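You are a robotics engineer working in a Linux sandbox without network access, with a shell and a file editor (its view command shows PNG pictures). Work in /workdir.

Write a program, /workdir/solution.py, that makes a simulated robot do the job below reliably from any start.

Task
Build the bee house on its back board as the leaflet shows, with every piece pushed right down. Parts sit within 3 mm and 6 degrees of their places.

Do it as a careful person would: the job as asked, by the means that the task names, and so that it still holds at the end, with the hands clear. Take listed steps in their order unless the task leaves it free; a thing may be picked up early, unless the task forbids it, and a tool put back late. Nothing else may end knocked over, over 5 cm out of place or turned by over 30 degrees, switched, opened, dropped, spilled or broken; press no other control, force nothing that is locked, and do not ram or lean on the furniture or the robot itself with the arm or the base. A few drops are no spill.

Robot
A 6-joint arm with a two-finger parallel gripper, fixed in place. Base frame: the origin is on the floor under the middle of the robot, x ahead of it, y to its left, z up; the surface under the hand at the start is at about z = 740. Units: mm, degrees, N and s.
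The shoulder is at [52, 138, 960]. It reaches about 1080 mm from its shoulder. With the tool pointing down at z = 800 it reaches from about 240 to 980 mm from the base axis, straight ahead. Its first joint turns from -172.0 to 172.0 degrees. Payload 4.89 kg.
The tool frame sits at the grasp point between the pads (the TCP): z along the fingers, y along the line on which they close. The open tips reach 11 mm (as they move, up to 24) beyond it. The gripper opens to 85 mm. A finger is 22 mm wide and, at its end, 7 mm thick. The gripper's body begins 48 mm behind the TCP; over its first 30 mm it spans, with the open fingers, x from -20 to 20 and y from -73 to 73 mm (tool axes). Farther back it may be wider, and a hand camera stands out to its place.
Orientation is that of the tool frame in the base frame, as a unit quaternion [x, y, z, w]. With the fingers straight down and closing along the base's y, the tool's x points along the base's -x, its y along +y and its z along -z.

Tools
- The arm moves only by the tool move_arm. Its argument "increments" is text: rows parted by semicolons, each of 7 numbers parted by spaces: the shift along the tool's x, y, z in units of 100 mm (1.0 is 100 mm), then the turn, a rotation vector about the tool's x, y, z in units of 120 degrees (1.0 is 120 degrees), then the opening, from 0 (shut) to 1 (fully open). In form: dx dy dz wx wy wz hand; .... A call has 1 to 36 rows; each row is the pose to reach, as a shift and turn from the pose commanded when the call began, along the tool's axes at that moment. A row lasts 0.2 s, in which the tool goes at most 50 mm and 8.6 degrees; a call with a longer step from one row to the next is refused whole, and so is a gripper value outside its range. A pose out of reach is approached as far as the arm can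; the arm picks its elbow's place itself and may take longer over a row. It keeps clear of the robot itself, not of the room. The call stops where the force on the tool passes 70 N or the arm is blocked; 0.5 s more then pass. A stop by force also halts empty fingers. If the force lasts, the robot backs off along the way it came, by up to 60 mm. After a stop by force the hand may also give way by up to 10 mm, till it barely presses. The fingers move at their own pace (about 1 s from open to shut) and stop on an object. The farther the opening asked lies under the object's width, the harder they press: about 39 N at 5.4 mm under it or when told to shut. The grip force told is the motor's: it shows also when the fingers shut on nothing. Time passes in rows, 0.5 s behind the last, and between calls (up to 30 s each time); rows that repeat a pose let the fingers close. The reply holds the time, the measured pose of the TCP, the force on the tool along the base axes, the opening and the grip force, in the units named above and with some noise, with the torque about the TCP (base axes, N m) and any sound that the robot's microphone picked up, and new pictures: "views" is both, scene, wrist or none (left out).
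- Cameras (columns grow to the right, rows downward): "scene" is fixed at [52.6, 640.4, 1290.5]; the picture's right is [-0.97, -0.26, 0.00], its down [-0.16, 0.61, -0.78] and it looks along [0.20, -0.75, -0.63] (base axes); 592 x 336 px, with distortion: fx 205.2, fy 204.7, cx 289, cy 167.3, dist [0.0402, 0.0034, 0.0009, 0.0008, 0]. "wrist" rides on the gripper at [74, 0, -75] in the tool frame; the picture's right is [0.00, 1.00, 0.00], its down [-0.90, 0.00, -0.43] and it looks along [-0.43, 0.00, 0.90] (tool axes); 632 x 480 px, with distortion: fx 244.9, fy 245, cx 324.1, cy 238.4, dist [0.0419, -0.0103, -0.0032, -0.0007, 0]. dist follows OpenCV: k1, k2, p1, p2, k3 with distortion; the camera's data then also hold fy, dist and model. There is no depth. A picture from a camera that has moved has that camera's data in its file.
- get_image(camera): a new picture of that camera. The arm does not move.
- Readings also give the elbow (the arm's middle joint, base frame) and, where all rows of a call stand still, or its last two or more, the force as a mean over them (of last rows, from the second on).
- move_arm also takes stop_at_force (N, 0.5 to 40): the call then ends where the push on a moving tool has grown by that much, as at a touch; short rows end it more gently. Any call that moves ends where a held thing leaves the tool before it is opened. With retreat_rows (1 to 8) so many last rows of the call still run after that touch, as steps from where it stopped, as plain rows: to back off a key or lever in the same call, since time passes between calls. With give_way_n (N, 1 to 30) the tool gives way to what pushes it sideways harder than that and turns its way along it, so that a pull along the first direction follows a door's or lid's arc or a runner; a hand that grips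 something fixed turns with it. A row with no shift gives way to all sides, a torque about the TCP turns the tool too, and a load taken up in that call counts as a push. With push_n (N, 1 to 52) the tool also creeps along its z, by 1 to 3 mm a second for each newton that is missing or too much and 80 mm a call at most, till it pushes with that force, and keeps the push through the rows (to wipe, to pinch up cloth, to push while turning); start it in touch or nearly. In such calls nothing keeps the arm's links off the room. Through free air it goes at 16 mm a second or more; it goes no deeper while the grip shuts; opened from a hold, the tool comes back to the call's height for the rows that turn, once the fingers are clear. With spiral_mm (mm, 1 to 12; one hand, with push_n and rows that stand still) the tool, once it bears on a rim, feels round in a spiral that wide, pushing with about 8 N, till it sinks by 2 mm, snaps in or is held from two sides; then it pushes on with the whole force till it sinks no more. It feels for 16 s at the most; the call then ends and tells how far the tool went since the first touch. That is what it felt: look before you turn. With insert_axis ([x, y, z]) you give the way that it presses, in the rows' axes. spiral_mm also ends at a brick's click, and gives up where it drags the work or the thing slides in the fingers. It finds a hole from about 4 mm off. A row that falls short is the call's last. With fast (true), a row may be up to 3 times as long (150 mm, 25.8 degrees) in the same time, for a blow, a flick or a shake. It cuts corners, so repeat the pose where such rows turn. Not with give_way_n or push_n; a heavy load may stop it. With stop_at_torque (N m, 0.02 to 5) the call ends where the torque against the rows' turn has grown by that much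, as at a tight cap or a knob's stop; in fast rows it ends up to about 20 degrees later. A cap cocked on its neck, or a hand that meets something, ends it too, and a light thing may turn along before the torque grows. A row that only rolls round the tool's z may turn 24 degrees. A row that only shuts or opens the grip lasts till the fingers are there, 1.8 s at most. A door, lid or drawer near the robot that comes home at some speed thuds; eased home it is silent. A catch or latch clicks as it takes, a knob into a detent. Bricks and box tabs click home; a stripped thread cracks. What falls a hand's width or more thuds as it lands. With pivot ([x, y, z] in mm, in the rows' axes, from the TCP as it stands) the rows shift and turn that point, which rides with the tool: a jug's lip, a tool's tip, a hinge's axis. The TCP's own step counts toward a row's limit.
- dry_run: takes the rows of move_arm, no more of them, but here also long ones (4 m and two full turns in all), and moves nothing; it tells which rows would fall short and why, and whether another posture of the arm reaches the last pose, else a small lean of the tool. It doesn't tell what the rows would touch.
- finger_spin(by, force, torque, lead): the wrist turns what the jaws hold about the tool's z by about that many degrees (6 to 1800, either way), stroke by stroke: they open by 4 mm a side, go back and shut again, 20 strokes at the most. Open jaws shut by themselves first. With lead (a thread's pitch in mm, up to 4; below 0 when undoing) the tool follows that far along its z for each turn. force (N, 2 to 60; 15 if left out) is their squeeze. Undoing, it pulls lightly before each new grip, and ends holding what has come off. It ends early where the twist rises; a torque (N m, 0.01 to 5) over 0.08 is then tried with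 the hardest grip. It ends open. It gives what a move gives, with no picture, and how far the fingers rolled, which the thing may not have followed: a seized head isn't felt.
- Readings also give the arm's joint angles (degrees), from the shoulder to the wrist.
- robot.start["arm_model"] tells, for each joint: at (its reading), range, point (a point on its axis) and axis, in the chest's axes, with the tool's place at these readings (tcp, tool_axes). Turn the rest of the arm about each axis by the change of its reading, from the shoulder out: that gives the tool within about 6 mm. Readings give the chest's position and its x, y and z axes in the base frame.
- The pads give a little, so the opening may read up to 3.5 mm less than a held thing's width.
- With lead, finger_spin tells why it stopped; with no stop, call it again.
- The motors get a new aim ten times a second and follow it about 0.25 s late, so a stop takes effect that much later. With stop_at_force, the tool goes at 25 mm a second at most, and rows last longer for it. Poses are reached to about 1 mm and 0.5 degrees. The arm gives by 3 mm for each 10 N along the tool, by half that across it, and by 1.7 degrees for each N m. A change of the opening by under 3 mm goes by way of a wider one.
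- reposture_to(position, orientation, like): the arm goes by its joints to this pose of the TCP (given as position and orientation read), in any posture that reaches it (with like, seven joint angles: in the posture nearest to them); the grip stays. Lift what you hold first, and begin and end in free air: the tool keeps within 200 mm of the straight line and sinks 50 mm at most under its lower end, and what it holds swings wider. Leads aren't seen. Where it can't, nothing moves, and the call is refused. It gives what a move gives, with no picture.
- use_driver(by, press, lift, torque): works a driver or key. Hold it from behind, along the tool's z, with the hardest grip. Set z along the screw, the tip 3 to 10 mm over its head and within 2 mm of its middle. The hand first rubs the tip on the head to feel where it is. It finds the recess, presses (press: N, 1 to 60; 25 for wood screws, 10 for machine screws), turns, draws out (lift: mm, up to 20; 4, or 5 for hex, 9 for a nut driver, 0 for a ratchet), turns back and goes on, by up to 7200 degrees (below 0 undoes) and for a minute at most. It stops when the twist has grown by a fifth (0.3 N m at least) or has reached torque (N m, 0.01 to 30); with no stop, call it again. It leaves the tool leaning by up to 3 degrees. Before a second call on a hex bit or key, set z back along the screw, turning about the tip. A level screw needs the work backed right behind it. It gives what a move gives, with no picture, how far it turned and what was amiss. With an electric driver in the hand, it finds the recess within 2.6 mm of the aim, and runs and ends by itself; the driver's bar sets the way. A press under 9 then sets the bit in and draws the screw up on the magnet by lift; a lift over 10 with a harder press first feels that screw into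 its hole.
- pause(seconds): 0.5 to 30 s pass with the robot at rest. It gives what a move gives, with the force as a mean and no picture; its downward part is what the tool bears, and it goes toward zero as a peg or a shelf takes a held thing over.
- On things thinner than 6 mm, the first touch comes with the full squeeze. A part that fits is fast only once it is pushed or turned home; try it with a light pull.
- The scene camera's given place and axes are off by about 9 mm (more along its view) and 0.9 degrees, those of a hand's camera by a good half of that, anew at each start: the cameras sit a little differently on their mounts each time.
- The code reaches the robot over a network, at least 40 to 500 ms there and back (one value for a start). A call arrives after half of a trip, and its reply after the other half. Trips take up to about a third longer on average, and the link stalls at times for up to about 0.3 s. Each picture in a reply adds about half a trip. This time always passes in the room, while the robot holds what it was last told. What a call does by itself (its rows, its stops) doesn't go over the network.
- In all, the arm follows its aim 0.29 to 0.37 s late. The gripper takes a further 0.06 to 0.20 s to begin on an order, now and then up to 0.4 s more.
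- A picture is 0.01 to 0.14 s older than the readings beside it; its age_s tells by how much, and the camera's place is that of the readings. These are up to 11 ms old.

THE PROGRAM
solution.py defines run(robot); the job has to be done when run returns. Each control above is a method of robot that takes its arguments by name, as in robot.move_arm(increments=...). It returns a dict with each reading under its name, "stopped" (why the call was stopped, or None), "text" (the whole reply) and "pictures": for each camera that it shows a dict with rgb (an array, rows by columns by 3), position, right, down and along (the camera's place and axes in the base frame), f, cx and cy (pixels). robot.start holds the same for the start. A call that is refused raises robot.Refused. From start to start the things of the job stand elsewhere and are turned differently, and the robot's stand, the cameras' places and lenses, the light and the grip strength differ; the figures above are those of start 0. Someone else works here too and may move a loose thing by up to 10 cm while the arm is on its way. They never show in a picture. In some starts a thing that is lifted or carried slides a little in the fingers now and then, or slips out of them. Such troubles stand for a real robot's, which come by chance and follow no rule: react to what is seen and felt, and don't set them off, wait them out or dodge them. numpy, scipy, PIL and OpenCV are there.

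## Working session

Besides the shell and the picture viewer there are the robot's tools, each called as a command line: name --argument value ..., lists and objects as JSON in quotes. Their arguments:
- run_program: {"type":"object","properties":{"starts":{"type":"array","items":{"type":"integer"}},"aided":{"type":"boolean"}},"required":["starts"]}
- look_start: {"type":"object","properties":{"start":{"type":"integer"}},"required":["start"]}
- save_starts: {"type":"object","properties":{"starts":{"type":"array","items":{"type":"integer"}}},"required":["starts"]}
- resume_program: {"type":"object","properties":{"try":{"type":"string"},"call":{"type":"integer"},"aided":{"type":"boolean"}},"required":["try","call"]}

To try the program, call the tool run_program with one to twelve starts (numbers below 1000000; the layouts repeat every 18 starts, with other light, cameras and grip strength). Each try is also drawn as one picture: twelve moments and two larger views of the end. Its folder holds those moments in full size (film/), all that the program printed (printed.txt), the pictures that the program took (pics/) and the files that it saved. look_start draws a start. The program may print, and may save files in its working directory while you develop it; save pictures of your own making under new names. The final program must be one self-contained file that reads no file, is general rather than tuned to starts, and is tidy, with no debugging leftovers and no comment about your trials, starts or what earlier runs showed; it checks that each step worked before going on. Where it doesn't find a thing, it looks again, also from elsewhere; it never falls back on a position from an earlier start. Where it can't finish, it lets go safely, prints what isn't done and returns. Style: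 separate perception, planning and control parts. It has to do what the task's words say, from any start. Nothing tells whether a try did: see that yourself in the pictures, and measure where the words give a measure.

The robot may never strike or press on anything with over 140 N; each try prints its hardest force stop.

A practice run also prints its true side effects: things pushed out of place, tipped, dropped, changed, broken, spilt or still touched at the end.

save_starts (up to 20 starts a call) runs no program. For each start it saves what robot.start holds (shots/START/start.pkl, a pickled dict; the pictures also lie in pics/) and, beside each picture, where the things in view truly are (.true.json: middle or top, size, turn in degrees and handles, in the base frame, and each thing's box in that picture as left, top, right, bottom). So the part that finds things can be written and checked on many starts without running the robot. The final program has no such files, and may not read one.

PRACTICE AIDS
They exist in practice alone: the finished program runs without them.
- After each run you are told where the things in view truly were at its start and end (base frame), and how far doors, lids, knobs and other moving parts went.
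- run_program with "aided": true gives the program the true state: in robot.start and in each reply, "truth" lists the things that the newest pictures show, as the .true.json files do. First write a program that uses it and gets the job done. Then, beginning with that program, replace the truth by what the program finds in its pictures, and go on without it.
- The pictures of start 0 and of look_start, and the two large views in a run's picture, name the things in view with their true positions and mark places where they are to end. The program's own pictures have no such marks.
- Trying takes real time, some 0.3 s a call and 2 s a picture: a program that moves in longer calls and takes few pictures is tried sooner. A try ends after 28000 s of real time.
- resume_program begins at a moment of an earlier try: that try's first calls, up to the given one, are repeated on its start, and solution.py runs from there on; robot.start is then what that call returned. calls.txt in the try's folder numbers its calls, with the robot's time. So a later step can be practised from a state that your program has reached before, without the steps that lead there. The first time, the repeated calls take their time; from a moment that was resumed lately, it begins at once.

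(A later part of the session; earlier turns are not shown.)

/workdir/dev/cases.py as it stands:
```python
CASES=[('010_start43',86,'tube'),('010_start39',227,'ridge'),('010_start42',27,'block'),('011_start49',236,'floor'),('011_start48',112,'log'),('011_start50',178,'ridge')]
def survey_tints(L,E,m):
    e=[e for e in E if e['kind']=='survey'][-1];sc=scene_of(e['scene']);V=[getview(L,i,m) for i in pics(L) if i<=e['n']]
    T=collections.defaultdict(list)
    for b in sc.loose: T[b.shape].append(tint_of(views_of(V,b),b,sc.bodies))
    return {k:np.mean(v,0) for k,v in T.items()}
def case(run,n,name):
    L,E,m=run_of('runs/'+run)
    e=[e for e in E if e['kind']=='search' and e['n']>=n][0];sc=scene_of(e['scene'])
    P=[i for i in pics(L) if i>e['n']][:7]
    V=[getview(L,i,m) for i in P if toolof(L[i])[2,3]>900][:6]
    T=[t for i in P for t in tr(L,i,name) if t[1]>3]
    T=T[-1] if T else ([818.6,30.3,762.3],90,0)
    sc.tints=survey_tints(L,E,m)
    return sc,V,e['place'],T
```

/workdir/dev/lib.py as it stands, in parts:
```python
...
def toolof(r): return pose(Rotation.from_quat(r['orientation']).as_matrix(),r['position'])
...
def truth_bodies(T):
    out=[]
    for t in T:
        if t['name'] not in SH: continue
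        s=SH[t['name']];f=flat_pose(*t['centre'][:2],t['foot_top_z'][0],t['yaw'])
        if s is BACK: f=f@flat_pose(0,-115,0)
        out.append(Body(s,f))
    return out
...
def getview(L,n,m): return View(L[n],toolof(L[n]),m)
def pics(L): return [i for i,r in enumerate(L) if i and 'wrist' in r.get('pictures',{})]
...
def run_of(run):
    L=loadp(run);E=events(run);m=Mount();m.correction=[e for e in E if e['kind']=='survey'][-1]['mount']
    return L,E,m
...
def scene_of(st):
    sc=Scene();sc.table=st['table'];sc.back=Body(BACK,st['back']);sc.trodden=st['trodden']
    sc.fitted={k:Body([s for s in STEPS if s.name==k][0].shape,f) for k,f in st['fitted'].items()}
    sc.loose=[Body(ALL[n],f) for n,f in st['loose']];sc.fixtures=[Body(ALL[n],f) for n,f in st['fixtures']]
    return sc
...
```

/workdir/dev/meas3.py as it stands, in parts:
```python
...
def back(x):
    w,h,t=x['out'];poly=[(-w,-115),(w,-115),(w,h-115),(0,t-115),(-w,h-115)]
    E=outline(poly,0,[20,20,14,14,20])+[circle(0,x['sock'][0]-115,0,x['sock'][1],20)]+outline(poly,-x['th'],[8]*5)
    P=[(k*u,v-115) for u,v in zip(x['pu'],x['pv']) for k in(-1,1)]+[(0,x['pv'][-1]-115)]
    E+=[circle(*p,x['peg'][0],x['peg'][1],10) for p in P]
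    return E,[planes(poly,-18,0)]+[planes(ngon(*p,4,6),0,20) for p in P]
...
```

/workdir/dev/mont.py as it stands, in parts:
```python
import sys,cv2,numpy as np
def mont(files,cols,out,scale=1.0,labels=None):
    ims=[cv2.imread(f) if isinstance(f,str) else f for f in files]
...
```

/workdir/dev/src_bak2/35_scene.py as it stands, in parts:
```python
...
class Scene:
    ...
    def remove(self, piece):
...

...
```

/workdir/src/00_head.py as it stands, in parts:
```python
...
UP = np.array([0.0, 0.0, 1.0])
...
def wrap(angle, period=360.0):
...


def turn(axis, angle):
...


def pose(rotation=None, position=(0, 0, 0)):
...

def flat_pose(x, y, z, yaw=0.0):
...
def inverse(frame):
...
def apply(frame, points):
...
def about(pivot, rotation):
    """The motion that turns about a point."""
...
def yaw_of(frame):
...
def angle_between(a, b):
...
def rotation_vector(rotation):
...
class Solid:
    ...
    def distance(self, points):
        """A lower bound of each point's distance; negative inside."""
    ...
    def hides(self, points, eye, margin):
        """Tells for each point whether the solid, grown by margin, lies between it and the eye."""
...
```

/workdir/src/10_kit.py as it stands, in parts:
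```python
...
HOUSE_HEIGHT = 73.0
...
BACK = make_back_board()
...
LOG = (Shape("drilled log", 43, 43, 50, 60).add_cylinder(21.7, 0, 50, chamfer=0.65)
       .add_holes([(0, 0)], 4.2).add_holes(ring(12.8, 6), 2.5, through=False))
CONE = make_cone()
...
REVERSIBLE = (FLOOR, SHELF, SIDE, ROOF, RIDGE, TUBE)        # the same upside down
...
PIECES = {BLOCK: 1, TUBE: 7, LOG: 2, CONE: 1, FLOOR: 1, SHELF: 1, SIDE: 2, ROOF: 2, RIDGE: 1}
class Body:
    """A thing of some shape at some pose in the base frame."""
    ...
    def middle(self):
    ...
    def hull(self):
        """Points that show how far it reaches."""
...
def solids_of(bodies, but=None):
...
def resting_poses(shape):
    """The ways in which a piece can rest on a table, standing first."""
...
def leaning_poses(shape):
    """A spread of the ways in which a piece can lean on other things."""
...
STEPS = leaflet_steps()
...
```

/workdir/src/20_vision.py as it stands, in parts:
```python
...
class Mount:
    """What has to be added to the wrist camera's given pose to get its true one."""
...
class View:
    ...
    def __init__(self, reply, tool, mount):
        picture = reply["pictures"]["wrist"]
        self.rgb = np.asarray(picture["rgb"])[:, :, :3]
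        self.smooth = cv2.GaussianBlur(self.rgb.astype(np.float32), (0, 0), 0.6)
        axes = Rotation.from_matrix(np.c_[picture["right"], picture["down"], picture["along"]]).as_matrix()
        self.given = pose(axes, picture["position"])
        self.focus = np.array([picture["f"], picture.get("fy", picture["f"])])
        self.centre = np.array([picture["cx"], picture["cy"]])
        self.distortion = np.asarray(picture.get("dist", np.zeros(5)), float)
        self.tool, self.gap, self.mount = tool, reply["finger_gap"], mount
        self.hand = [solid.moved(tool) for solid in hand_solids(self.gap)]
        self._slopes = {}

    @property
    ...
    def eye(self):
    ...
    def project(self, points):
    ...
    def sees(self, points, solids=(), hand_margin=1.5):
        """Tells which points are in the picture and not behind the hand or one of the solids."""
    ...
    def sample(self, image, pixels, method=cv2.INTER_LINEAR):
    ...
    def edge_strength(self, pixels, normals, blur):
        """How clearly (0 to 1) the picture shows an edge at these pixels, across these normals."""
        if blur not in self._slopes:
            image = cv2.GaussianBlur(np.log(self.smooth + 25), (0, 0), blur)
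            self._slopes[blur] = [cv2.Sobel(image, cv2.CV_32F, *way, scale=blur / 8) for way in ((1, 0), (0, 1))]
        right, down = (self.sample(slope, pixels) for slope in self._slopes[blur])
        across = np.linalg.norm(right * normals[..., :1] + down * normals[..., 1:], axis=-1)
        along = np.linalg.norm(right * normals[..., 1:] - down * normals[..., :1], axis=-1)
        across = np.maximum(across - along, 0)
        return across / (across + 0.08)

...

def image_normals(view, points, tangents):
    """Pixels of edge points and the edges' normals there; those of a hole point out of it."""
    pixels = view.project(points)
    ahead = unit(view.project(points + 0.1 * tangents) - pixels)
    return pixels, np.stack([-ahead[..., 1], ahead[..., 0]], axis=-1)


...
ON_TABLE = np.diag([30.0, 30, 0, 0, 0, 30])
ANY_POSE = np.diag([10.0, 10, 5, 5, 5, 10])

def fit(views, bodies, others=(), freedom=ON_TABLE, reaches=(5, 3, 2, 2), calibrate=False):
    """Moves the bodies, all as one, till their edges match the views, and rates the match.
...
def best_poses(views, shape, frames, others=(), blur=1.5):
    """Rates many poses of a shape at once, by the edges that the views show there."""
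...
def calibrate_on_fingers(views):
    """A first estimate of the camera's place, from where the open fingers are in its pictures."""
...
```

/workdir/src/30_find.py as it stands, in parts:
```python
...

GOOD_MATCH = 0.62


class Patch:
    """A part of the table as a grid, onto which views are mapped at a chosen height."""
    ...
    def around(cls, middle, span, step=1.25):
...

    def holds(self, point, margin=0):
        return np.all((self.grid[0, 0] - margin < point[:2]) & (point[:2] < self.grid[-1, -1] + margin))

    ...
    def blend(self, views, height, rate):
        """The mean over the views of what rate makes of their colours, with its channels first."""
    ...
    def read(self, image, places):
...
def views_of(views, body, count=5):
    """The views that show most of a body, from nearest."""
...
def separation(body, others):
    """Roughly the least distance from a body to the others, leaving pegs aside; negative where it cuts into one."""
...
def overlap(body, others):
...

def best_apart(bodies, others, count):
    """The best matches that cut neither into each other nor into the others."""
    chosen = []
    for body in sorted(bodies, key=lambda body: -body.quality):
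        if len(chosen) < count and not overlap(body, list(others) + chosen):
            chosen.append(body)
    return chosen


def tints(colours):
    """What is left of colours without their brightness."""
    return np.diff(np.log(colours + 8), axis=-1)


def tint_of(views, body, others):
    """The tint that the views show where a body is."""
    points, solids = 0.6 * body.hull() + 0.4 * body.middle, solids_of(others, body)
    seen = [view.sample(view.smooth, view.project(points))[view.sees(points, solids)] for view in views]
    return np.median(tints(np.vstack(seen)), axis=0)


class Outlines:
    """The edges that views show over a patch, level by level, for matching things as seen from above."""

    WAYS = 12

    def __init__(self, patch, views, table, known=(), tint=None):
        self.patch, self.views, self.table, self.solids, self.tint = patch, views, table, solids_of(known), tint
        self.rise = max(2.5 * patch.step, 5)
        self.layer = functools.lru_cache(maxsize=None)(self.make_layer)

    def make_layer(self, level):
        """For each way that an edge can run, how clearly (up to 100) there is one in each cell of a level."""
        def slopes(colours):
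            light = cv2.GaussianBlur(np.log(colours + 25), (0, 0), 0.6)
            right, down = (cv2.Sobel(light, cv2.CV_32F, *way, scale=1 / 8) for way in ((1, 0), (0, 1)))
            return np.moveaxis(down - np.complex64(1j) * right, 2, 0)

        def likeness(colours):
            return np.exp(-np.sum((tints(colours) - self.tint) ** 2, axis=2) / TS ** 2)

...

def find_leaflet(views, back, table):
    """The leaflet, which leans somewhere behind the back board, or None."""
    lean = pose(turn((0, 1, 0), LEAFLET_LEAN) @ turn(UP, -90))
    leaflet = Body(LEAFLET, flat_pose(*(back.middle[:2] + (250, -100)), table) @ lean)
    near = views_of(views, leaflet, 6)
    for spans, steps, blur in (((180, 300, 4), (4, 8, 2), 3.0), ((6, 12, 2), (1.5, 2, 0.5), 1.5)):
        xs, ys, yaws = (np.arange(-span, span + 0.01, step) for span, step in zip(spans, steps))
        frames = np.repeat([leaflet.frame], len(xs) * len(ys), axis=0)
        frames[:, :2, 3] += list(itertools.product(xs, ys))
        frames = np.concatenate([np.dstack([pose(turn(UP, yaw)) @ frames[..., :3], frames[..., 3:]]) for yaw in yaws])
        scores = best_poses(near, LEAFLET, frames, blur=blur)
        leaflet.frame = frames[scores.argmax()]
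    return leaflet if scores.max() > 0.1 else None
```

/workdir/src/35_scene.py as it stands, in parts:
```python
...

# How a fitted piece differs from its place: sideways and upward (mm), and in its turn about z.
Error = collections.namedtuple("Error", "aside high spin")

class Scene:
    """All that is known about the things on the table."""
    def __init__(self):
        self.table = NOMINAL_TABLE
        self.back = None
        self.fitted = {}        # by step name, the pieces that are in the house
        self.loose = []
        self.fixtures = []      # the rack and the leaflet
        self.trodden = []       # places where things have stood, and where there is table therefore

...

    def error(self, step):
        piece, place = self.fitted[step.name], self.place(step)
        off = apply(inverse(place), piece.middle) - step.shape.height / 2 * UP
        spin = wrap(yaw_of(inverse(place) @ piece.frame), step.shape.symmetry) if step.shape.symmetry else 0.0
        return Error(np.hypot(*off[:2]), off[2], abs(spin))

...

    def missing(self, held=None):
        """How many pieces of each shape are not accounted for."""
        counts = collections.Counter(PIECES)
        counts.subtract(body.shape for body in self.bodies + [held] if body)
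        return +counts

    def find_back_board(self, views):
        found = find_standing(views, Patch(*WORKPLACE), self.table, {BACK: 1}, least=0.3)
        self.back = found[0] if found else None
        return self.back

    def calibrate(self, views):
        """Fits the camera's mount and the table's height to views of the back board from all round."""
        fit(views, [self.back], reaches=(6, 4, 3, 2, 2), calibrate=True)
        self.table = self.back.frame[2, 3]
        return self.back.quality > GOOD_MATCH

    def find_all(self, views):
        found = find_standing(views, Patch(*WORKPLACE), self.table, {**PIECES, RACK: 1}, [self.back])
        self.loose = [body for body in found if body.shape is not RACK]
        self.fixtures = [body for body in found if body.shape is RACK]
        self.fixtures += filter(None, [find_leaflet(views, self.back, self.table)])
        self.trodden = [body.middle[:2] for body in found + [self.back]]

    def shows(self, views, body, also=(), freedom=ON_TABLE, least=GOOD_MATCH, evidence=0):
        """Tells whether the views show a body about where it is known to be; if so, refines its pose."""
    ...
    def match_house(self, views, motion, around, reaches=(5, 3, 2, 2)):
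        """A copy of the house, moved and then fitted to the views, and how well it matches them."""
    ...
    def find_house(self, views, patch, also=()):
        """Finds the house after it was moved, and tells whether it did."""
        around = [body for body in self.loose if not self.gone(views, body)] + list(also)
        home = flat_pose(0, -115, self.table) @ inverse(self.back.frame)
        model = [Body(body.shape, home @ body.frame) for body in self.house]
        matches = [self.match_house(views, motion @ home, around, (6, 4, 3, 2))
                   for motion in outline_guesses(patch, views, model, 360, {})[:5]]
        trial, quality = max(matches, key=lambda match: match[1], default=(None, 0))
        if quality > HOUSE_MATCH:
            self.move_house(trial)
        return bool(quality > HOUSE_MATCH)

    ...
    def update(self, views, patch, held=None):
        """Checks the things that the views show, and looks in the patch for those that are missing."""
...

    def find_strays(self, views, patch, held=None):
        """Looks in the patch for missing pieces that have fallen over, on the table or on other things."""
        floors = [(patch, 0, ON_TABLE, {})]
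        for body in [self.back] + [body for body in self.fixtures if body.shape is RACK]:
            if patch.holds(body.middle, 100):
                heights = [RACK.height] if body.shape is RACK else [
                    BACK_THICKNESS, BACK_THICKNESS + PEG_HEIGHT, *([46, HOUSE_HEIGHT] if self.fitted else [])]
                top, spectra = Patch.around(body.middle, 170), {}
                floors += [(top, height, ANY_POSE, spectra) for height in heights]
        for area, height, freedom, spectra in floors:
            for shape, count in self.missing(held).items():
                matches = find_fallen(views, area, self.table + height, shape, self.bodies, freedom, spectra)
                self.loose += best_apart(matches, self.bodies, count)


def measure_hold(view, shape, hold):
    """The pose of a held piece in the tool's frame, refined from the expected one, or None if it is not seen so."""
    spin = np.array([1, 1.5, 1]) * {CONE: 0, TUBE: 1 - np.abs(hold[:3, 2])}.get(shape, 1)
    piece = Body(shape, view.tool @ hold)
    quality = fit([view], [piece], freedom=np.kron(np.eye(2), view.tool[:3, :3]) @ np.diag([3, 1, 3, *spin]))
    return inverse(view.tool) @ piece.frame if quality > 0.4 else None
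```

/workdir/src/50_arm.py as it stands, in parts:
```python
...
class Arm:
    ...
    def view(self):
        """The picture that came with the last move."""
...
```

```bash
cd /workdir && cat > dev/t19.py <<'E'
exec(open('/workdir/dev/lib.py').read())
def show(m): return np.r_[m.correction[:3,3],rotation_vector(m.correction[:3,:3])]
for run in sys.argv[1:]:
    L,E,m=run_of('runs/'+run)
    e=[e for e in E if e['kind']=='survey'][-1]
    P=[i for i in pics(L) if i<=e['n']][:20]
    print(run,'used',show(m),e['scene']['table'])
    m2=Mount();V=[getview(L,i,m2) for i in P];calibrate_on_fingers(V[:14]);print('  fingers',show(m2))
    sc=Scene();sc.find_back_board(V[:14]);print('  back',sc.back.middle,sc.back.quality)
    for k in range(3):
        sc.calibrate(V);print('  calib',show(m2),sc.table,sc.back.quality,sc.back.middle)
    B=truth_bodies(L[0]['truth']);print('  true back',[b.middle for b in B if b.shape is BACK])
    for k in range(2): q=fit(V,B,reaches=(6,4,3,2,2),calibrate=True)
    print('  all ',show(m2),B[0].frame[2,3],q)
    print('  ',[toolof(L[i])[:3,3] for i in P[14:]])
E
python3 dev/t19.py 011_start49 011_start48 011_start52
```

```text
011_start49 used [-2.21 -3.14 13.05 -0.46  0.8  -0.17] 739.6327917520077
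  fingers [ 0.5 -1.5 13.5  0.   0.   0. ]
  back [792.6  287.34 749.  ] 0.5168153413156513
  calib [-2.21 -3.14 13.05 -0.46  0.8  -0.17] 739.6327917520077 0.6800344893657788 [794.09 290.37 748.63]
  calib [ 0.39 -2.01 13.33 -0.46  0.81 -0.17] 739.7097409046047 0.8856315247185982 [795.42 293.14 748.71]
  calib [ 0.39 -2.01 13.33 -0.47  0.81 -0.17] 739.708419983254 0.8857092867279684 [795.41 293.14 748.71]
  true back [array([795., 292., 749.])]
  all  [ 0.68 -2.16 13.49 -0.5   0.77 -0.18] 740.0658553278814 0.8561993019617281
   [array([753. , 286.7, 934.6]), array([797.2, 306.6, 938.3]), array([790.8, 290. , 939.7]), array([833.9, 282.6, 934.5]), array([796. , 283.5, 939.9]), array([783.1, 268.8, 938.5])]
011_start48 used [ 2.04  3.06 -4.65 -0.14  0.61 -0.18] 740.3931558416516
  fingers [ 4.   2.5 -4.   0.   0.   0. ]
  back [679.55 298.32 749.  ] 0.6377139166935742
  calib [ 2.04  3.06 -4.65 -0.14  0.61 -0.18] 740.3931558416516 0.8968425852046047 [680.65 299.84 749.39]
  calib [ 2.04  3.06 -4.65 -0.14  0.61 -0.18] 740.3917380135576 0.8964626315589495 [680.65 299.84 749.39]
  calib [ 2.04  3.06 -4.65 -0.14  0.61 -0.18] 740.3948654149065 0.8967285991109083 [680.65 299.84 749.39]
  true back [array([680., 300., 749.])]
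  all  [ 2.03  3.03 -4.64 -0.15  0.6  -0.19] 740.6121428871828 0.9135472961771821
   [array([639.5, 297.6, 936.4]), array([682. , 316.7, 938.3]), array([675.8, 301.9, 940. ]), array([735.5, 298.8, 930.9]), array([680.9, 293.8, 940.5]), array([669.6, 280.9, 939. ])]
011_start52 used [ 0.14  1.94 10.87  0.03  0.05  0.08] 740.1967215733799
  fingers [ 0.  1. 11.  0.  0.  0.]
  back [648.85 190.85 749.  ] 0.9135592109574675
  calib [ 0.14  1.94 10.87  0.03  0.05  0.08] 740.1967215733799 0.9056615198304568 [649.65 191.55 749.2 ]
  calib [ 0.14  1.95 10.86  0.03  0.05  0.08] 740.2008804375199 0.9057422545160962 [649.65 191.55 749.2 ]
  calib [ 0.14  1.95 10.86  0.03  0.05  0.08] 740.1982320844423 0.9056615198304571 [649.65 191.55 749.2 ]
  true back [array([649., 192., 749.])]
  all  [ 0.08  1.41 11.22 -0.03  0.04  0.06] 740.0109499876996 0.8940964036178146
   [array([609. , 190.7, 935.6]), array([652.2, 211.1, 939.1]), array([645.7, 194.7, 939.8]), array([704.8, 191.3, 930.8]), array([651. , 186.9, 940.1]), array([638.7, 173.8, 939.2])]
```

```bash
cd /workdir && python3 - <<'E'
p='src/35_scene.py';s=open(p).read()
s=s.replace('''        fit(views, [self.back], reaches=(6, 4, 3, 2, 2), calibrate=True)
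        self.table = self.back.frame[2, 3]
        return self.back.quality > GOOD_MATCH
''','''        for reach in (10, 6, 4):
            fit(views, [self.back], reaches=(reach, reach, 4, 3, 2, 2), calibrate=True)
        self.table = self.back.frame[2, 3]
        return self.back.quality > 0.72
''')
open(p,'w').write(s)
E
cat > dev/t20.py <<'E'
exec(open('/workdir/dev/lib.py').read())
def show(c): return np.r_[c[:3,3],rotation_vector(c[:3,:3])]
rng=np.random.default_rng(int(sys.argv[1]))
for run in sys.argv[2:]:
    L,E,m=run_of('runs/'+run)
    e=[e for e in E if e['kind']=='survey'][-1]
    P=[i for i in pics(L) if i<=e['n']][:20]
    V=[getview(L,i,m) for i in P];sc=scene_of(e['scene']);sc.calibrate(V);true=m.correction.copy();print(run,show(true),sc.back.quality)
    del L
    given=[v.given for v in V]
    for k in range(4):
        err=pose(turn(rng.normal(0,0.7,3),1),rng.normal(0,1,3)*(4.5,4.5,10))
        for v,g in zip(V,given): v.given=g@true@inverse(err)
        m.correction=np.eye(4);calibrate_on_fingers(V[:14]);sc=Scene()
        if not sc.find_back_board(V[:14]): print('  NOT FOUND',show(err));continue
        q=sc.back.quality;ok=sc.calibrate(V)
        print('  ',show(err),'q0 %.2f q %.2f'%(q,sc.back.quality),'resid',np.abs(show(inverse(err)@m.correction)).max().round(2),flush=True)
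E
(python3 dev/t20.py 1 011_start49 011_start48 011_start52 011_start57 > dev/o1 2>&1 &  python3 dev/t20.py 2 011_start47 011_start50 011_start59 010_start42 > dev/o2 2>&1; wait); cat dev/o1 dev/o2
```

```text
011_start49 [ 0.39 -2.02 13.34 -0.47  0.81 -0.17] 0.8863393498999392
   [-5.86  4.07  4.46  0.24  0.58  0.23] q0 0.62 q 0.89 resid 0.01
   [ 1.32  0.13  5.47 -0.38  0.41  0.26] q0 0.68 q 0.89 resid 0.0
   [ 2.69  0.18 -2.92 -0.52 -0.11 -0.34] q0 0.61 q 0.89 resid 0.01
   [-1.24  5.82 10.07 -0.55 -0.18  0.01] q0 0.76 q 0.88 resid 0.01
011_start48 [ 2.04  3.06 -4.65 -0.14  0.61 -0.18] 0.8961206732778597
   [-1.9   0.96  2.17 -1.9  -1.32 -0.12] q0 0.43 q 0.90 resid 0.0
   [ 9.19  2.91  6.63  1.48 -0.78 -0.26] q0 0.69 q 0.90 resid 0.0
   [ 0.49 -5.52 -6.83 -0.36 -1.15  0.12] q0 0.51 q 0.90 resid 0.0
   [ 0.43  0.16 -5.06 -0.05 -0.66 -0.07] q0 0.69 q 0.90 resid 0.0
011_start52 [ 0.14  1.94 10.86  0.03  0.05  0.08] 0.9059239075587847
   [-3.68  3.29 -5.01  0.42  0.62  0.22] q0 0.69 q 0.91 resid 0.0
   [-0.09 -5.62 -3.14  0.62 -0.75  0.64] q0 0.48 q 0.91 resid 0.0
   [-4.98  0.9  -4.67  0.04  0.19 -0.69] q0 0.53 q 0.91 resid 0.0
   [ 1.14  5.51 -2.98  0.16  0.53 -1.15] q0 0.39 q 0.91 resid 0.0
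011_start57 [-0.85 -0.67 -6.44  0.05  0.23  0.23] 0.9072511415525111
   [  4.03  -1.55 -14.82  -0.57   0.53   0.18] q0 0.79 q 0.91 resid 0.0
   [  0.87  -7.34 -11.95  -0.08  -0.31   0.54] q0 0.50 q 0.91 resid 0.0
   [-0.    2.01  4.68  0.62  0.48 -0.45] q0 0.49 q 0.91 resid 0.0
   [ -1.16   4.75 -22.51   0.61   0.18  -0.07] q0 0.77 q 0.91 resid 0.0
011_start47 [ 6.56  4.61 -7.01 -0.46 -0.37  0.1 ] 0.9187712647030232
   [-10.99   8.1   11.44   0.13  -0.37  -0.29] q0 0.71 q 0.92 resid 0.0
   [-2.49  4.4  -3.11 -0.23  0.54  0.2 ] q0 0.70 q 0.92 resid 0.01
   [-0.45  2.45 -6.07 -0.23 -0.55  0.32] q0 0.60 q 0.92 resid 0.0
   [ 0.85  1.49  4.11  0.09 -0.62  0.59] q0 0.50 q 0.92 resid 0.0
011_start50 [ 6.6  -4.64  2.05  0.38  0.    0.21] 0.9293831748981487
   [ -7.37  -7.78 -15.05  -0.71   0.55   1.44] q0 0.30 q 0.35 resid 19.0
   [3.25 0.95 2.84 0.59 0.09 0.75] q0 0.47 q 0.93 resid 0.0
   [-1.9   1.09 18.01 -0.12  0.61 -0.79] q0 0.49 q 0.93 resid 0.0
   [ 4.36 -1.06 13.24 -0.54 -0.76 -0.39] q0 0.67 q 0.93 resid 0.0
011_start59 [ -1.42   6.64 -10.52  -0.37   0.08  -0.09] 0.8849311228576002
   [-6.38  0.69 12.16 -1.31  0.79  0.72] q0 0.44 q 0.89 resid 0.01
   [ 1.23 -1.26 -7.71  0.06  0.7   1.66] q0 0.33 q 0.88 resid 0.01
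   [ -0.47   2.92 -10.66   0.45  -0.14  -0.13] q0 0.81 q 0.88 resid 0.01
  NOT FOUND [ 0.33  6.8  -0.09 -1.07 -1.7   0.84]
010_start42 [ 4.38 -0.49  5.28 -0.09 -0.11  0.2 ] 0.9123598660329301
   [-5.64 -3.98 17.67 -0.52  0.33 -0.05] q0 0.74 q 0.91 resid 0.0
   [-3.1   4.01 -1.05  0.25  0.29 -0.19] q0 0.71 q 0.91 resid 0.01
   [ 0.86  5.08 -8.36 -0.53 -0.09 -0.63] q0 0.48 q 0.91 resid 0.01
   [-3.76 -1.    0.47  1.   -0.47  0.11] q0 0.70 q 0.91 resid 0.01
```

```bash
cd /workdir && python3 - <<'E'
p='src/20_vision.py';s=open(p).read()
s=s.replace("        self._slopes = {}\n","")
old=s[s.index("        if blur not in self._slopes"):s.index("        across = np.linalg.norm(right * normals")]
s=s.replace(old,"        right, down = (self.sample(slope, pixels) for slope in slopes_of(self, blur))\n")
s=s.replace('''def image_normals(''','''@functools.lru_cache(maxsize=8)
def slopes_of(view, blur):
    image = cv2.GaussianBlur(np.log(view.smooth + 25), (0, 0), blur)
    return [cv2.Sobel(image, cv2.CV_32F, *way, scale=blur / 8) for way in ((1, 0), (0, 1))]


def image_normals(''')
s=s.replace("ANY_POSE = np.diag([10.0, 10, 5, 5, 5, 10])","ANY_POSE = 10 * np.eye(6)")
open(p,'w').write(s)

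p='src/30_find.py';s=open(p).read()
s=s.replace('''    def holds(self, point''','''    def coarser(self, step):
        return Patch(self.low, self.grid[-1, -1], step)

    def holds(self, point''')
s=s.replace("def holds(self, point, margin=0):\n        return np.all((self.grid[0, 0] - margin < point[:2]) & (point[:2] < self.grid[-1, -1] + margin))","def holds(self, point):\n        return np.all((self.low < point[:2]) & (point[:2] < self.grid[-1, -1]))")
old=s[s.index('def best_apart('):s.index('def find_leaflet')]
s=s.replace(old,'''def best_apart(bodies, others, count):
    """The best matches that cut neither into each other nor into the others."""
    chosen = []
    for body in sorted(bodies, key=lambda body: (0.45 - body.quality) * np.sqrt(body.evidence)):
        if len(chosen) < count and not overlap(body, list(others) + chosen):
            chosen.append(body)
    return chosen


def tints(colours):
    """What is left of colours without their brightness."""
    return np.diff(np.log(colours + 8), axis=-1)


def tint_of(views, body, others):
    """The tint that the views show where a body is; None if it is hidden in them."""
    points, solids = 0.6 * body.hull() + 0.4 * body.middle, solids_of(others, body)
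    seen = [colour for view in views
            for colour in view.sample(view.smooth, view.project(points))[view.sees(points, solids)]]
    return np.median(tints(np.array(seen)), axis=0) if seen else None


class Outlines:
    """What views show over a patch, level by level and outside the known bodies, for matching things from above."""

    WAYS = 12

    def __init__(self, patch, views, table, known=(), tint=None):
        self.patch, self.views, self.table, self.solids, self.tint = patch, views, table, solids_of(known), tint
        self.rise, self.layers = 2.5 * patch.step, {}

    def make_layer(self, level):
        """For each cell of a level: how clearly it has an edge that runs in each of the ways, and then the tint."""
        def slopes(colours):
            light = cv2.GaussianBlur(np.log(colours + 25), (0, 0), 0.6)
            right, down = (cv2.Sobel(light, cv2.CV_32F, *way, scale=1 / 8) for way in ((1, 0), (0, 1)))
            return np.moveaxis(down - np.complex64(1j) * right, 2, 0)

        def likeness(colours):
            return np.exp(-np.sum((tints(colours) - self.tint) ** 2, axis=2) / 0.15 ** 2)

        patch, height = self.patch, self.table + level * self.rise
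        doubled = (patch.blend(self.views, height, slopes) ** 2).sum(axis=0)
        edges = doubled / (np.abs(doubled) + 0.04 ** 2)
        edges -= 0.7 * ndimage.gaussian_filter(edges, 3)
        layer = [(edges * np.exp(-2j * np.pi * way / self.WAYS)).real for way in range(self.WAYS)]
        layer.append(0 * layer[0] if self.tint is None else patch.blend(self.views, height, likeness))
        layer = np.array([(60 * channel).astype(np.int8) for channel in layer])
        points = np.dstack([patch.grid, np.full(patch.grid.shape[:2], height)])
        for solid in self.solids:
            near = np.abs(points - solid.centre).max(axis=2) < solid.radius
            near[near] = solid.distance(points[near]) < 1.5
            layer[:, near] = 0
        return layer

    @staticmethod
    def template(bodies):
        """Points on the edges that bodies show from above, then some inside; and the ways that those edges run."""
        eye, parts = np.array([3.0, 2.0, 5000.0]), []
        for body in bodies:
            points, tangents, weights, _ = body.shape.edges(apply(inverse(body.frame), eye))
            parts.append(np.c_[apply(body.frame, points), tangents @ body.frame[:3, :3].T, weights])
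        edges = np.vstack(parts)
        edges = edges[(np.abs(edges[:, 5]) < 0.8) & (edges[:, 2] > edges[:, 2].min() + 3)]
        for solid in solids_of(bodies):
            edges = edges[~solid.hides(edges[:, :3], eye, -0.5)]
        shares, count = np.cumsum(edges[:, 6]), 50 if len(bodies) == 1 and bodies[0].shape in PIECES else 200
        edges = edges[np.searchsorted(shares, np.linspace(0, shares[-1], count, endpoint=False))]
        points = np.vstack([edges[:, :3], edges[::2, :3] * (0.6, 0.6, 1)])
        return points, np.degrees(np.arctan2(edges[:, 4], edges[:, 3]))

    def guesses(self, bodies, highest=0):
        """Motions that may bring bodies, modelled on the origin, to where the views show them.

        They turn about the vertical and lift by up to highest. Each comes after its score, the best first.
        """
        step, (rows, columns) = self.patch.step, self.patch.grid.shape[:2]
        points, ways = self.template(bodies)
        own, lifts = np.round(points[:, 2] / self.rise).astype(int), np.arange(1 + round(highest / self.rise))
        levels = np.unique(own[:, None] + lifts)
        self.layers.update({level: self.make_layer(level) for level in levels if level not in self.layers})
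        places = (points[:, 0] + 1j * points[:, 1]) / step
        margin, size = int(np.abs(places).max() + 2) * columns, len(lifts) * rows * columns
        stack = np.stack([self.layers[level] for level in levels], axis=1).reshape(self.WAYS + 1, -1)
        stack = np.pad(stack, ((0, 0), (margin, margin)))
        best, best_yaw = np.zeros(size, np.int16), np.zeros(size, np.float32)
        for yaw in np.arange(0, 360, min(100 / np.abs(places).max(), 8)):
            cells = np.round(places * np.exp(1j * np.radians(yaw)))
            starts = margin + (np.searchsorted(levels, own) * rows + cells.imag) * columns + cells.real
            channels = np.round((ways + yaw) * self.WAYS / 180).astype(int) % self.WAYS
            score = np.zeros(size, np.int16)
            for start, channel in itertools.zip_longest(starts.astype(int), channels, fillvalue=self.WAYS):
                score += stack[channel, start:start + size]
            best_yaw[score > best] = yaw
            np.maximum(best, score, out=best)
        volume = best.reshape(len(lifts), rows, columns)
        peaks = np.flatnonzero((volume == ndimage.maximum_filter(volume, (3, 5, 5))) & (volume > 0))
        peaks = peaks[np.argsort(-best[peaks])[:20]]
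        return [(best[peak], flat_pose(*self.patch.grid[row, column], self.table + lift * self.rise, best_yaw[peak]))
                for peak, lift, row, column in zip(peaks, *np.unravel_index(peaks, volume.shape))]


def find_fallen(views, patch, table, shape, tint, known, leaning):
    """Matches for a piece that lies on the table, or else for one that leans or rests on other things."""
    outlines = Outlines(patch.coarser(max(2.0, leaning * shape.length / 40)), views, table, known, tint)
    guesses = [(score, motion @ rest) for rest in (leaning_poses(shape) if leaning else resting_poses(shape)[1:])
               for score, motion in outlines.guesses([Body(shape, rest)], leaning * HOUSE_HEIGHT)]
    bodies = (Body(shape, frame) for _, frame in sorted(guesses, key=lambda guess: -guess[0]))
    bodies = (body for body in bodies if -6.5 < separation(body, known) <= (25 if leaning else np.inf))
    matches = []
    for body in itertools.islice(bodies, 120 if leaning else 20):
        near = views_of(views, body, 6)
        if len(near) < 2:
            continue
        if shape in (LOG, CONE):
            frames = [about(body.middle, turn(UP, yaw)) @ body.frame @ pose(turn(UP, spin))
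                      for yaw in (0, 180) for spin in range(0, shape.symmetry or 1, 10)]
            body.frame = frames[best_poses(near, shape, frames, known).argmax()]
        fit(near, [body], known, ANY_POSE if leaning else ON_TABLE, reaches=(6, 4, 3, 2, 2))
        seen = tint_of(near, body, known)
        if seen is not None and body.evidence > 50 and body.hull()[:, 2].min() > table - 4:
            body.quality -= 0 if tint is None else 0.8 * max(np.linalg.norm(seen - tint) - 0.08, 0)
            matches.append(body)
    return [body for body in matches if body.quality > GOOD_MATCH]


''')
s=s.replace('''GOOD_MATCH = 0.62
''','''GOOD_MATCH, SURE_MATCH = 0.62, 0.8
''')
open(p,'w').write(s)

p='src/35_scene.py';s=open(p).read()
s=s.replace('''        self.trodden = []       # places''','''        self.tints = {}         # by shape
        self.trodden = []       # places''')
s=s.replace("{BACK: 1}, least=0.3)","{BACK: 1}, least=0.2)")
s=s.replace('''        self.trodden = [body.middle[:2] for body in found + [self.back]]
''','''        self.trodden = [body.middle[:2] for body in found + [self.back]]
        self.tints = {body.shape: tint_of(views_of(views, body), body, found) for body in self.loose}
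''')
old=s[s.index("        home = flat_pose(0, -115"):s.index("        trial, quality = max(matches")]
s=s.replace(old,'''        home = flat_pose(0, -115, 0) @ inverse(self.back.frame)
        model = [Body(body.shape, home @ body.frame) for body in self.house]
        matches = [self.match_house(views, motion @ home, around, (6, 4, 3, 2))
                   for _, motion in Outlines(patch, views, self.table).guesses(model)[:5]]
''')
old=s[s.index("    def find_strays("):s.index("\n\ndef measure_hold")]
s=s.replace(old,'''    def find_strays(self, views, patch, held=None, thorough=True):
        """Looks in the patch for missing pieces that lie on the table and, if thorough, on or against other things."""
        for shape, count in self.missing(held).items():
            matches = []
            for leaning in (False, True)[:1 + thorough]:
                if sum(body.quality > SURE_MATCH for body in best_apart(matches, self.bodies, count)) < count:
                    matches += find_fallen(views, patch, self.table, shape, self.tints.get(shape), self.bodies, leaning)
            self.loose += best_apart(matches, self.bodies, count)
        self.adopt()

    def adopt(self):
        """Counts loose pieces that have fallen into a free place of theirs as fitted."""
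        for piece, step in itertools.product(list(self.loose), STEPS):
            if (piece in self.loose and piece.shape is step.shape and step.name not in self.fitted
                    and any(body.shape is step.carrier for body in self.house)):
                error = self.error(step, piece)
                if error.aside < 3 and error.spin < 4 and error.tilt < 5 and error.high < 0.45 * step.entry:
                    self.loose.remove(piece)
                    self.fitted[step.name] = piece
''')
old=s[s.index("    def error(self"):s.index("    def missing(")]
s=s.replace(old,'''    def error(self, step, piece=None):
        piece = piece or self.fitted[step.name]
        seen = Body(step.shape, inverse(self.place(step)) @ piece.frame)
        off, tilt = seen.middle - step.shape.height / 2 * UP, angle_between(seen.frame[:3, 2], UP)
        spin = wrap(yaw_of(seen.frame), step.shape.symmetry) if step.shape.symmetry else 0.0
        return Error(np.hypot(*off[:2]), off[2], abs(spin), abs(wrap(tilt, 180)) if step.shape in REVERSIBLE else tilt)

    def in_the_way(self, body, step):
        """Tells whether a loose piece rests on the house, leans over it, or stands where the step's piece goes."""
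        points = apply(inverse(self.back.frame), body.hull()) * (1, 1, 0) + UP
        return BACK.solids[0].distance(points).min() < 0 or separation(body, [Body(step.shape, self.place(step))]) < 3

''')
s=s.replace('''sideways and upward (mm), and in its turn about z.
Error = collections.namedtuple("Error", "aside high spin")''','''sideways and upward, and in its turns about z and away from z.
Error = collections.namedtuple("Error", "aside high spin tilt")''')
open(p,'w').write(s)
E
cat > dev/t14.py <<'E'
exec(open('/workdir/dev/lib.py').read());exec(open('/workdir/dev/cases.py').read())
_ff=find_fallen
def find_fallen(*a):
    t=time.time();r=_ff(*a)
    print('   leaning',a[-1],'%.0fs'%(time.time()-t),len(r),[(b.middle.round().tolist(),round(b.quality,2),round(b.evidence)) for b in best_apart(r,[],3)]);return r
for c in [CASES[int(k)] for k in sys.argv[1:]]:
    sc,V,place,T=case(*c)
    print(c,T,len(V));before=list(sc.loose);patch=Patch.around(place,230)
    sc.update(V,patch);print('   missing',{k.name:v for k,v in sc.missing().items()});sc.find_strays(V,patch)
    for b in sc.loose:
        if b not in before: print('  found',b.shape.name,b.middle-T[0],round(angle_between(b.frame[:3,2],UP)),'q %.2f'%b.quality,flush=True)
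    pickle.dump(dict(table=sc.table,back=sc.back.frame,fitted={k:b.frame for k,b in sc.fitted.items()},loose=[(b.shape.name,b.frame) for b in sc.loose],fixtures=[(b.shape.name,b.frame) for b in sc.fixtures],trodden=sc.trodden),open(f'dev/case_{c[0]}_{c[1]}.pkl','wb'))
E
(python3 dev/t14.py 0 1 4 > dev/o1 2>&1 &  python3 dev/t14.py 3 5 2 > dev/o2 2>&1; wait); cat dev/o1 dev/o2
```

```text
('010_start43', 86, 'tube') ([673.0, 310.0, 794.0], 90, -138.0) 6
   missing {'bamboo tube': 2}
   leaning False 3s 0 []
   leaning True 25s 2 [([673.0, 311.0, 796.0], np.float64(0.76), 134), ([645.0, 313.0, 791.0], np.float64(0.75), 113)]
  found bamboo tube [0.15 0.8  1.88] 92 q 0.76
('010_start39', 227, 'ridge') ([668.0, 260.0, 781.0], 76, 98.0) 6
   missing {'ridge post': 1}
   leaning False 2s 0 []
   leaning True 33s 6 [([669.0, 261.0, 782.0], np.float64(0.88), 178)]
  found ridge post [0.54 0.72 0.52] 75 q 0.88
('011_start48', 112, 'log') ([818.6, 30.3, 762.3], 90, 0) 6
   missing {'drilled log': 1}
   leaning False 9s 0 []
   leaning True 70s 5 [([819.0, 30.0, 762.0], np.float64(0.81), 188)]
  found drilled log [ 0.2  -0.43 -0.68] 88 q 0.81
('011_start49', 236, 'floor') ([655.0, 381.0, 768.0], 30, -179.0) 6
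   missing {'floor board': 1}
   leaning False 5s 8 [([533.0, 408.0, 748.0], np.float64(0.7), 136), ([533.0, 305.0, 748.0], np.float64(0.67), 141)]
   leaning True 31s 5 [([654.0, 379.0, 768.0], np.float64(0.89), 474), ([654.0, 387.0, 785.0], np.float64(0.64), 311), ([533.0, 549.0, 746.0], np.float64(0.71), 125)]
  found floor board [-0.8  -1.98 -0.22] 30 q 0.89
('011_start50', 178, 'ridge') ([840.0, 454.0, 748.0], 90, 172.0) 6
   missing {'ridge post': 1}
   leaning False 3s 1 [([841.0, 454.0, 748.0], np.float64(0.91), 114)]
  found ridge post [0.69 0.02 0.35] 90 q 0.91
('010_start42', 27, 'block') ([664.0, -133.0, 783.0], 12, -95.0) 6
   missing {'nesting block': 1}
   leaning False 8s 0 []
   leaning True 106s 52 [([664.0, -132.0, 784.0], np.float64(0.9), 1707)]
  found nesting block [-0.11  0.89  0.71] 12 q 0.90
```

```bash
cd /workdir && ls -la . src dev runs | head -150 && wc -l src/*.py
```

```text
.:
total 128
drwxr-xr-x  8 agent agent  4096 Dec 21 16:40 .
drwxr-xr-x 22 root  root   4096 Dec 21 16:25 ..
drwxr-xr-x  6 agent agent  4096 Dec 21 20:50 dev
drwxr-xr-x  2 agent agent  4096 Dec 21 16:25 pics
drwxr-xr-x 40 agent agent  4096 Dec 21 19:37 runs
drwxr-xr-x 20 agent agent  4096 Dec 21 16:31 shots
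-rw-r--r--  1 agent agent 92430 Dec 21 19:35 solution.py
drwxr-xr-x  2 agent agent  4096 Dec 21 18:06 src
drwxr-xr-x  3 agent agent  4096 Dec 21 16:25 start0

dev:
total 7896
drwxr-xr-x 6 agent agent    4096 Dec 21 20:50 .
drwxr-xr-x 8 agent agent    4096 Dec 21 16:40 ..
-rw-r--r-- 1 agent agent 2839010 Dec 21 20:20 a.png
-rw-r--r-- 1 agent agent 1265309 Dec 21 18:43 a18.png
-rw-r--r-- 1 agent agent 1227127 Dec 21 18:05 a23.png
-rw-r--r-- 1 agent agent 1038949 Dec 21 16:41 b.png
-rw-r--r-- 1 agent agent    1852 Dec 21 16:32 base.py
-rw-r--r-- 1 agent agent     174 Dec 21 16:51 build.py
-rw-r--r-- 1 agent agent 1434471 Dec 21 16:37 c.png
-rw-r--r-- 1 agent agent    4799 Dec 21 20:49 case_010_start39_227.pkl
-rw-r--r-- 1 agent agent    4736 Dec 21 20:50 case_010_start42_27.pkl
-rw-r--r-- 1 agent agent    4584 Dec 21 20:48 case_010_start43_86.pkl
-rw-r--r-- 1 agent agent    4815 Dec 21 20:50 case_011_start48_112.pkl
-rw-r--r-- 1 agent agent    4571 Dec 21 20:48 case_011_start49_236.pkl
-rw-r--r-- 1 agent agent    4799 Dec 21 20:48 case_011_start50_178.pkl
-rw-r--r-- 1 agent agent     885 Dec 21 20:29 cases.py
-rw-r--r-- 1 agent agent    3803 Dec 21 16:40 ef.py
-rw-r--r-- 1 agent agent    5258 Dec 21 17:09 job1.py
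-rw-r--r-- 1 agent agent    3600 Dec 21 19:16 lib.py
-rw-r--r-- 1 agent agent    1273 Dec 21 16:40 meas1.py
-rw-r--r-- 1 agent agent    2284 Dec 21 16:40 meas2.py
-rw-r--r-- 1 agent agent    3180 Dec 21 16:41 meas3.py
-rw-r--r-- 1 agent agent     770 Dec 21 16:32 mont.py
-rw-r--r-- 1 agent agent     759 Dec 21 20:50 o1
-rw-r--r-- 1 agent agent     896 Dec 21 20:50 o2
-rw-r--r-- 1 agent agent     383 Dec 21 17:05 ortho.py
-rw-r--r-- 1 agent agent    6685 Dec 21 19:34 proto.py
drwxr-xr-x 2 agent agent    4096 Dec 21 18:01 src_bak1
drwxr-xr-x 2 agent agent    4096 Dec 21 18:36 src_bak2
drwxr-xr-x 2 agent agent    4096 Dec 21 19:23 src_bak3
drwxr-xr-x 2 agent agent    4096 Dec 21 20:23 src_bak4
-rw-r--r-- 1 agent agent     636 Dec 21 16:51 t1.py
-rw-r--r-- 1 agent agent    1495 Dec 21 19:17 t10.py
-rw-r--r-- 1 agent agent    1550 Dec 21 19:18 t11.py
-rw-r--r-- 1 agent agent     299 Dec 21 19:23 t12.py
-rw-r--r-- 1 agent agent     625 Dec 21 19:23 t13.py
-rw-r--r-- 1 agent agent    5220 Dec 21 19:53 t14.out
-rw-r--r-- 1 agent agent    1005 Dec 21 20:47 t14.py
-rw-r--r-- 1 agent agent     984 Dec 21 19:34 t15.py
-rw-r--r-- 1 agent agent     423 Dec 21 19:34 t16.py
-rw-r--r-- 1 agent agent     286 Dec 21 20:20 t17.py
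-rw-r--r-- 1 agent agent    1149 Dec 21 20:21 t18.py
-rw-r--r-- 1 agent agent     892 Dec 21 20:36 t19.py
-rw-r--r-- 1 agent agent    1018 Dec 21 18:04 t2.py
-rw-r--r-- 1 agent agent     973 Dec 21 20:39 t20.py
-rw-r--r-- 1 agent agent     701 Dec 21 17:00 t3.py
-rw-r--r-- 1 agent agent     424 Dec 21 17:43 t4.py
-rw-r--r-- 1 agent agent    2312 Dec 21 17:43 t5.py
-rw-r--r-- 1 agent agent     794 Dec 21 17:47 t6.py
-rw-r--r-- 1 agent agent    1376 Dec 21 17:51 t7.py
-rw-r--r-- 1 agent agent    2287 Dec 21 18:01 t8.py
-rw-r--r-- 1 agent agent    2579 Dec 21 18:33 t9.py
-rw-r--r-- 1 agent agent    5240 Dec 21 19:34 trace.py
-rw-r--r-- 1 agent agent    3687 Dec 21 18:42 world18.pkl
-rw-r--r-- 1 agent agent    3862 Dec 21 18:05 world19.pkl
-rw-r--r-- 1 agent agent    3862 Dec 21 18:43 world21.pkl
-rw-r--r-- 1 agent agent    3862 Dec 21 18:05 world23.pkl
-rw-r--r-- 1 agent agent    3862 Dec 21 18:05 world24.pkl
-rw-r--r-- 1 agent agent    3862 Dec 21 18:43 world26.pkl
-rw-r--r-- 1 agent agent    1055 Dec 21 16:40 x.pkl
-rw-r--r-- 1 agent agent    1950 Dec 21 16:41 x2.pkl

runs:
total 160
drwxr-xr-x 40 agent agent 4096 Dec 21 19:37 .
drwxr-xr-x  8 agent agent 4096 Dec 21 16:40 ..
drwxr-xr-x  3 agent agent 4096 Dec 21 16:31 002_start1
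drwxr-xr-x  4 agent agent 4096 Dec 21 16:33 003_start0
drwxr-xr-x  4 agent agent 4096 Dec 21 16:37 004_start0
drwxr-xr-x  4 agent agent 4096 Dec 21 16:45 005_start18
drwxr-xr-x  4 agent agent 4096 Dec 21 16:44 005_start19
drwxr-xr-x  4 agent agent 4096 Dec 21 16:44 005_start21
drwxr-xr-x  4 agent agent 4096 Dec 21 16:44 005_start23
drwxr-xr-x  4 agent agent 4096 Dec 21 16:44 005_start24
drwxr-xr-x  4 agent agent 4096 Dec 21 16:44 005_start26
drwxr-xr-x  4 agent agent 4096 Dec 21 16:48 006_start24
drwxr-xr-x  4 agent agent 4096 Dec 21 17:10 007_start21
drwxr-xr-x  4 agent agent 4096 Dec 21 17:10 007_start23
drwxr-xr-x  4 agent agent 4096 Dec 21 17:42 008_start21
drwxr-xr-x  4 agent agent 4096 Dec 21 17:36 008_start23
drwxr-xr-x  4 agent agent 4096 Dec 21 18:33 009_start35
drwxr-xr-x  4 agent agent 4096 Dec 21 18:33 009_start36
drwxr-xr-x  4 agent agent 4096 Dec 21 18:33 009_start41
drwxr-xr-x  4 agent agent 4096 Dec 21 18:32 009_start44
drwxr-xr-x  4 agent agent 4096 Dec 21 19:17 010_start37
drwxr-xr-x  4 agent agent 4096 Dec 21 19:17 010_start38
drwxr-xr-x  4 agent agent 4096 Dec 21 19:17 010_start39
drwxr-xr-x  4 agent agent 4096 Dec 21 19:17 010_start40
drwxr-xr-x  4 agent agent 4096 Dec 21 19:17 010_start42
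drwxr-xr-x  4 agent agent 4096 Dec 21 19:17 010_start43
drwxr-xr-x  4 agent agent 4096 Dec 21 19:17 010_start45
drwxr-xr-x  4 agent agent 4096 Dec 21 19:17 010_start46
drwxr-xr-x  4 agent agent 4096 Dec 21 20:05 011_start47
drwxr-xr-x  4 agent agent 4096 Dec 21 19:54 011_start48
drwxr-xr-x  4 agent agent 4096 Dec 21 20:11 011_start49
drwxr-xr-x  4 agent agent 4096 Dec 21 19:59 011_start50
drwxr-xr-x  4 agent agent 4096 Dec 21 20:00 011_start51
drwxr-xr-x  4 agent agent 4096 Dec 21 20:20 011_start52
drwxr-xr-x  4 agent agent 4096 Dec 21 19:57 011_start53
drwxr-xr-x  4 agent agent 4096 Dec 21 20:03 011_start54
drwxr-xr-x  4 agent agent 4096 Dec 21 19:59 011_start57
drwxr-xr-x  4 agent agent 4096 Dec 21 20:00 011_start59
drwxr-xr-x  4 agent agent 4096 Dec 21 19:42 011_start60
drwxr-xr-x  4 agent agent 4096 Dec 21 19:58 011_start61

src:
total 112
drwxr-xr-x 2 agent agent  4096 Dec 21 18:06 .
drwxr-xr-x 8 agent agent  4096 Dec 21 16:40 ..
-rw-r--r-- 1 agent agent  4068 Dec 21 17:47 00_head.py
-rw-r--r-- 1 agent agent 14171 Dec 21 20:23 10_kit.py
-rw-r--r-- 1 agent agent 12964 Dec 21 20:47 20_vision.py
-rw-r--r-- 1 agent agent 16535 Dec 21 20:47 30_find.py
-rw-r--r-- 1 agent agent  9968 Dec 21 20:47 35_scene.py
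-rw-r--r-- 1 agent agent 15653 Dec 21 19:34 40_plan.py
-rw-r--r-- 1 agent agent  3097 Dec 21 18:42 50_arm.py
-rw-r--r-- 1 agent agent 16320 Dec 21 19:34 60_job.py
  123 src/00_head.py
  298 src/10_kit.py
  244 src/20_vision.py
  308 src/30_find.py
  188 src/35_scene.py
  302 src/40_plan.py
   74 src/50_arm.py
  342 src/60_job.py
 1879 total
```

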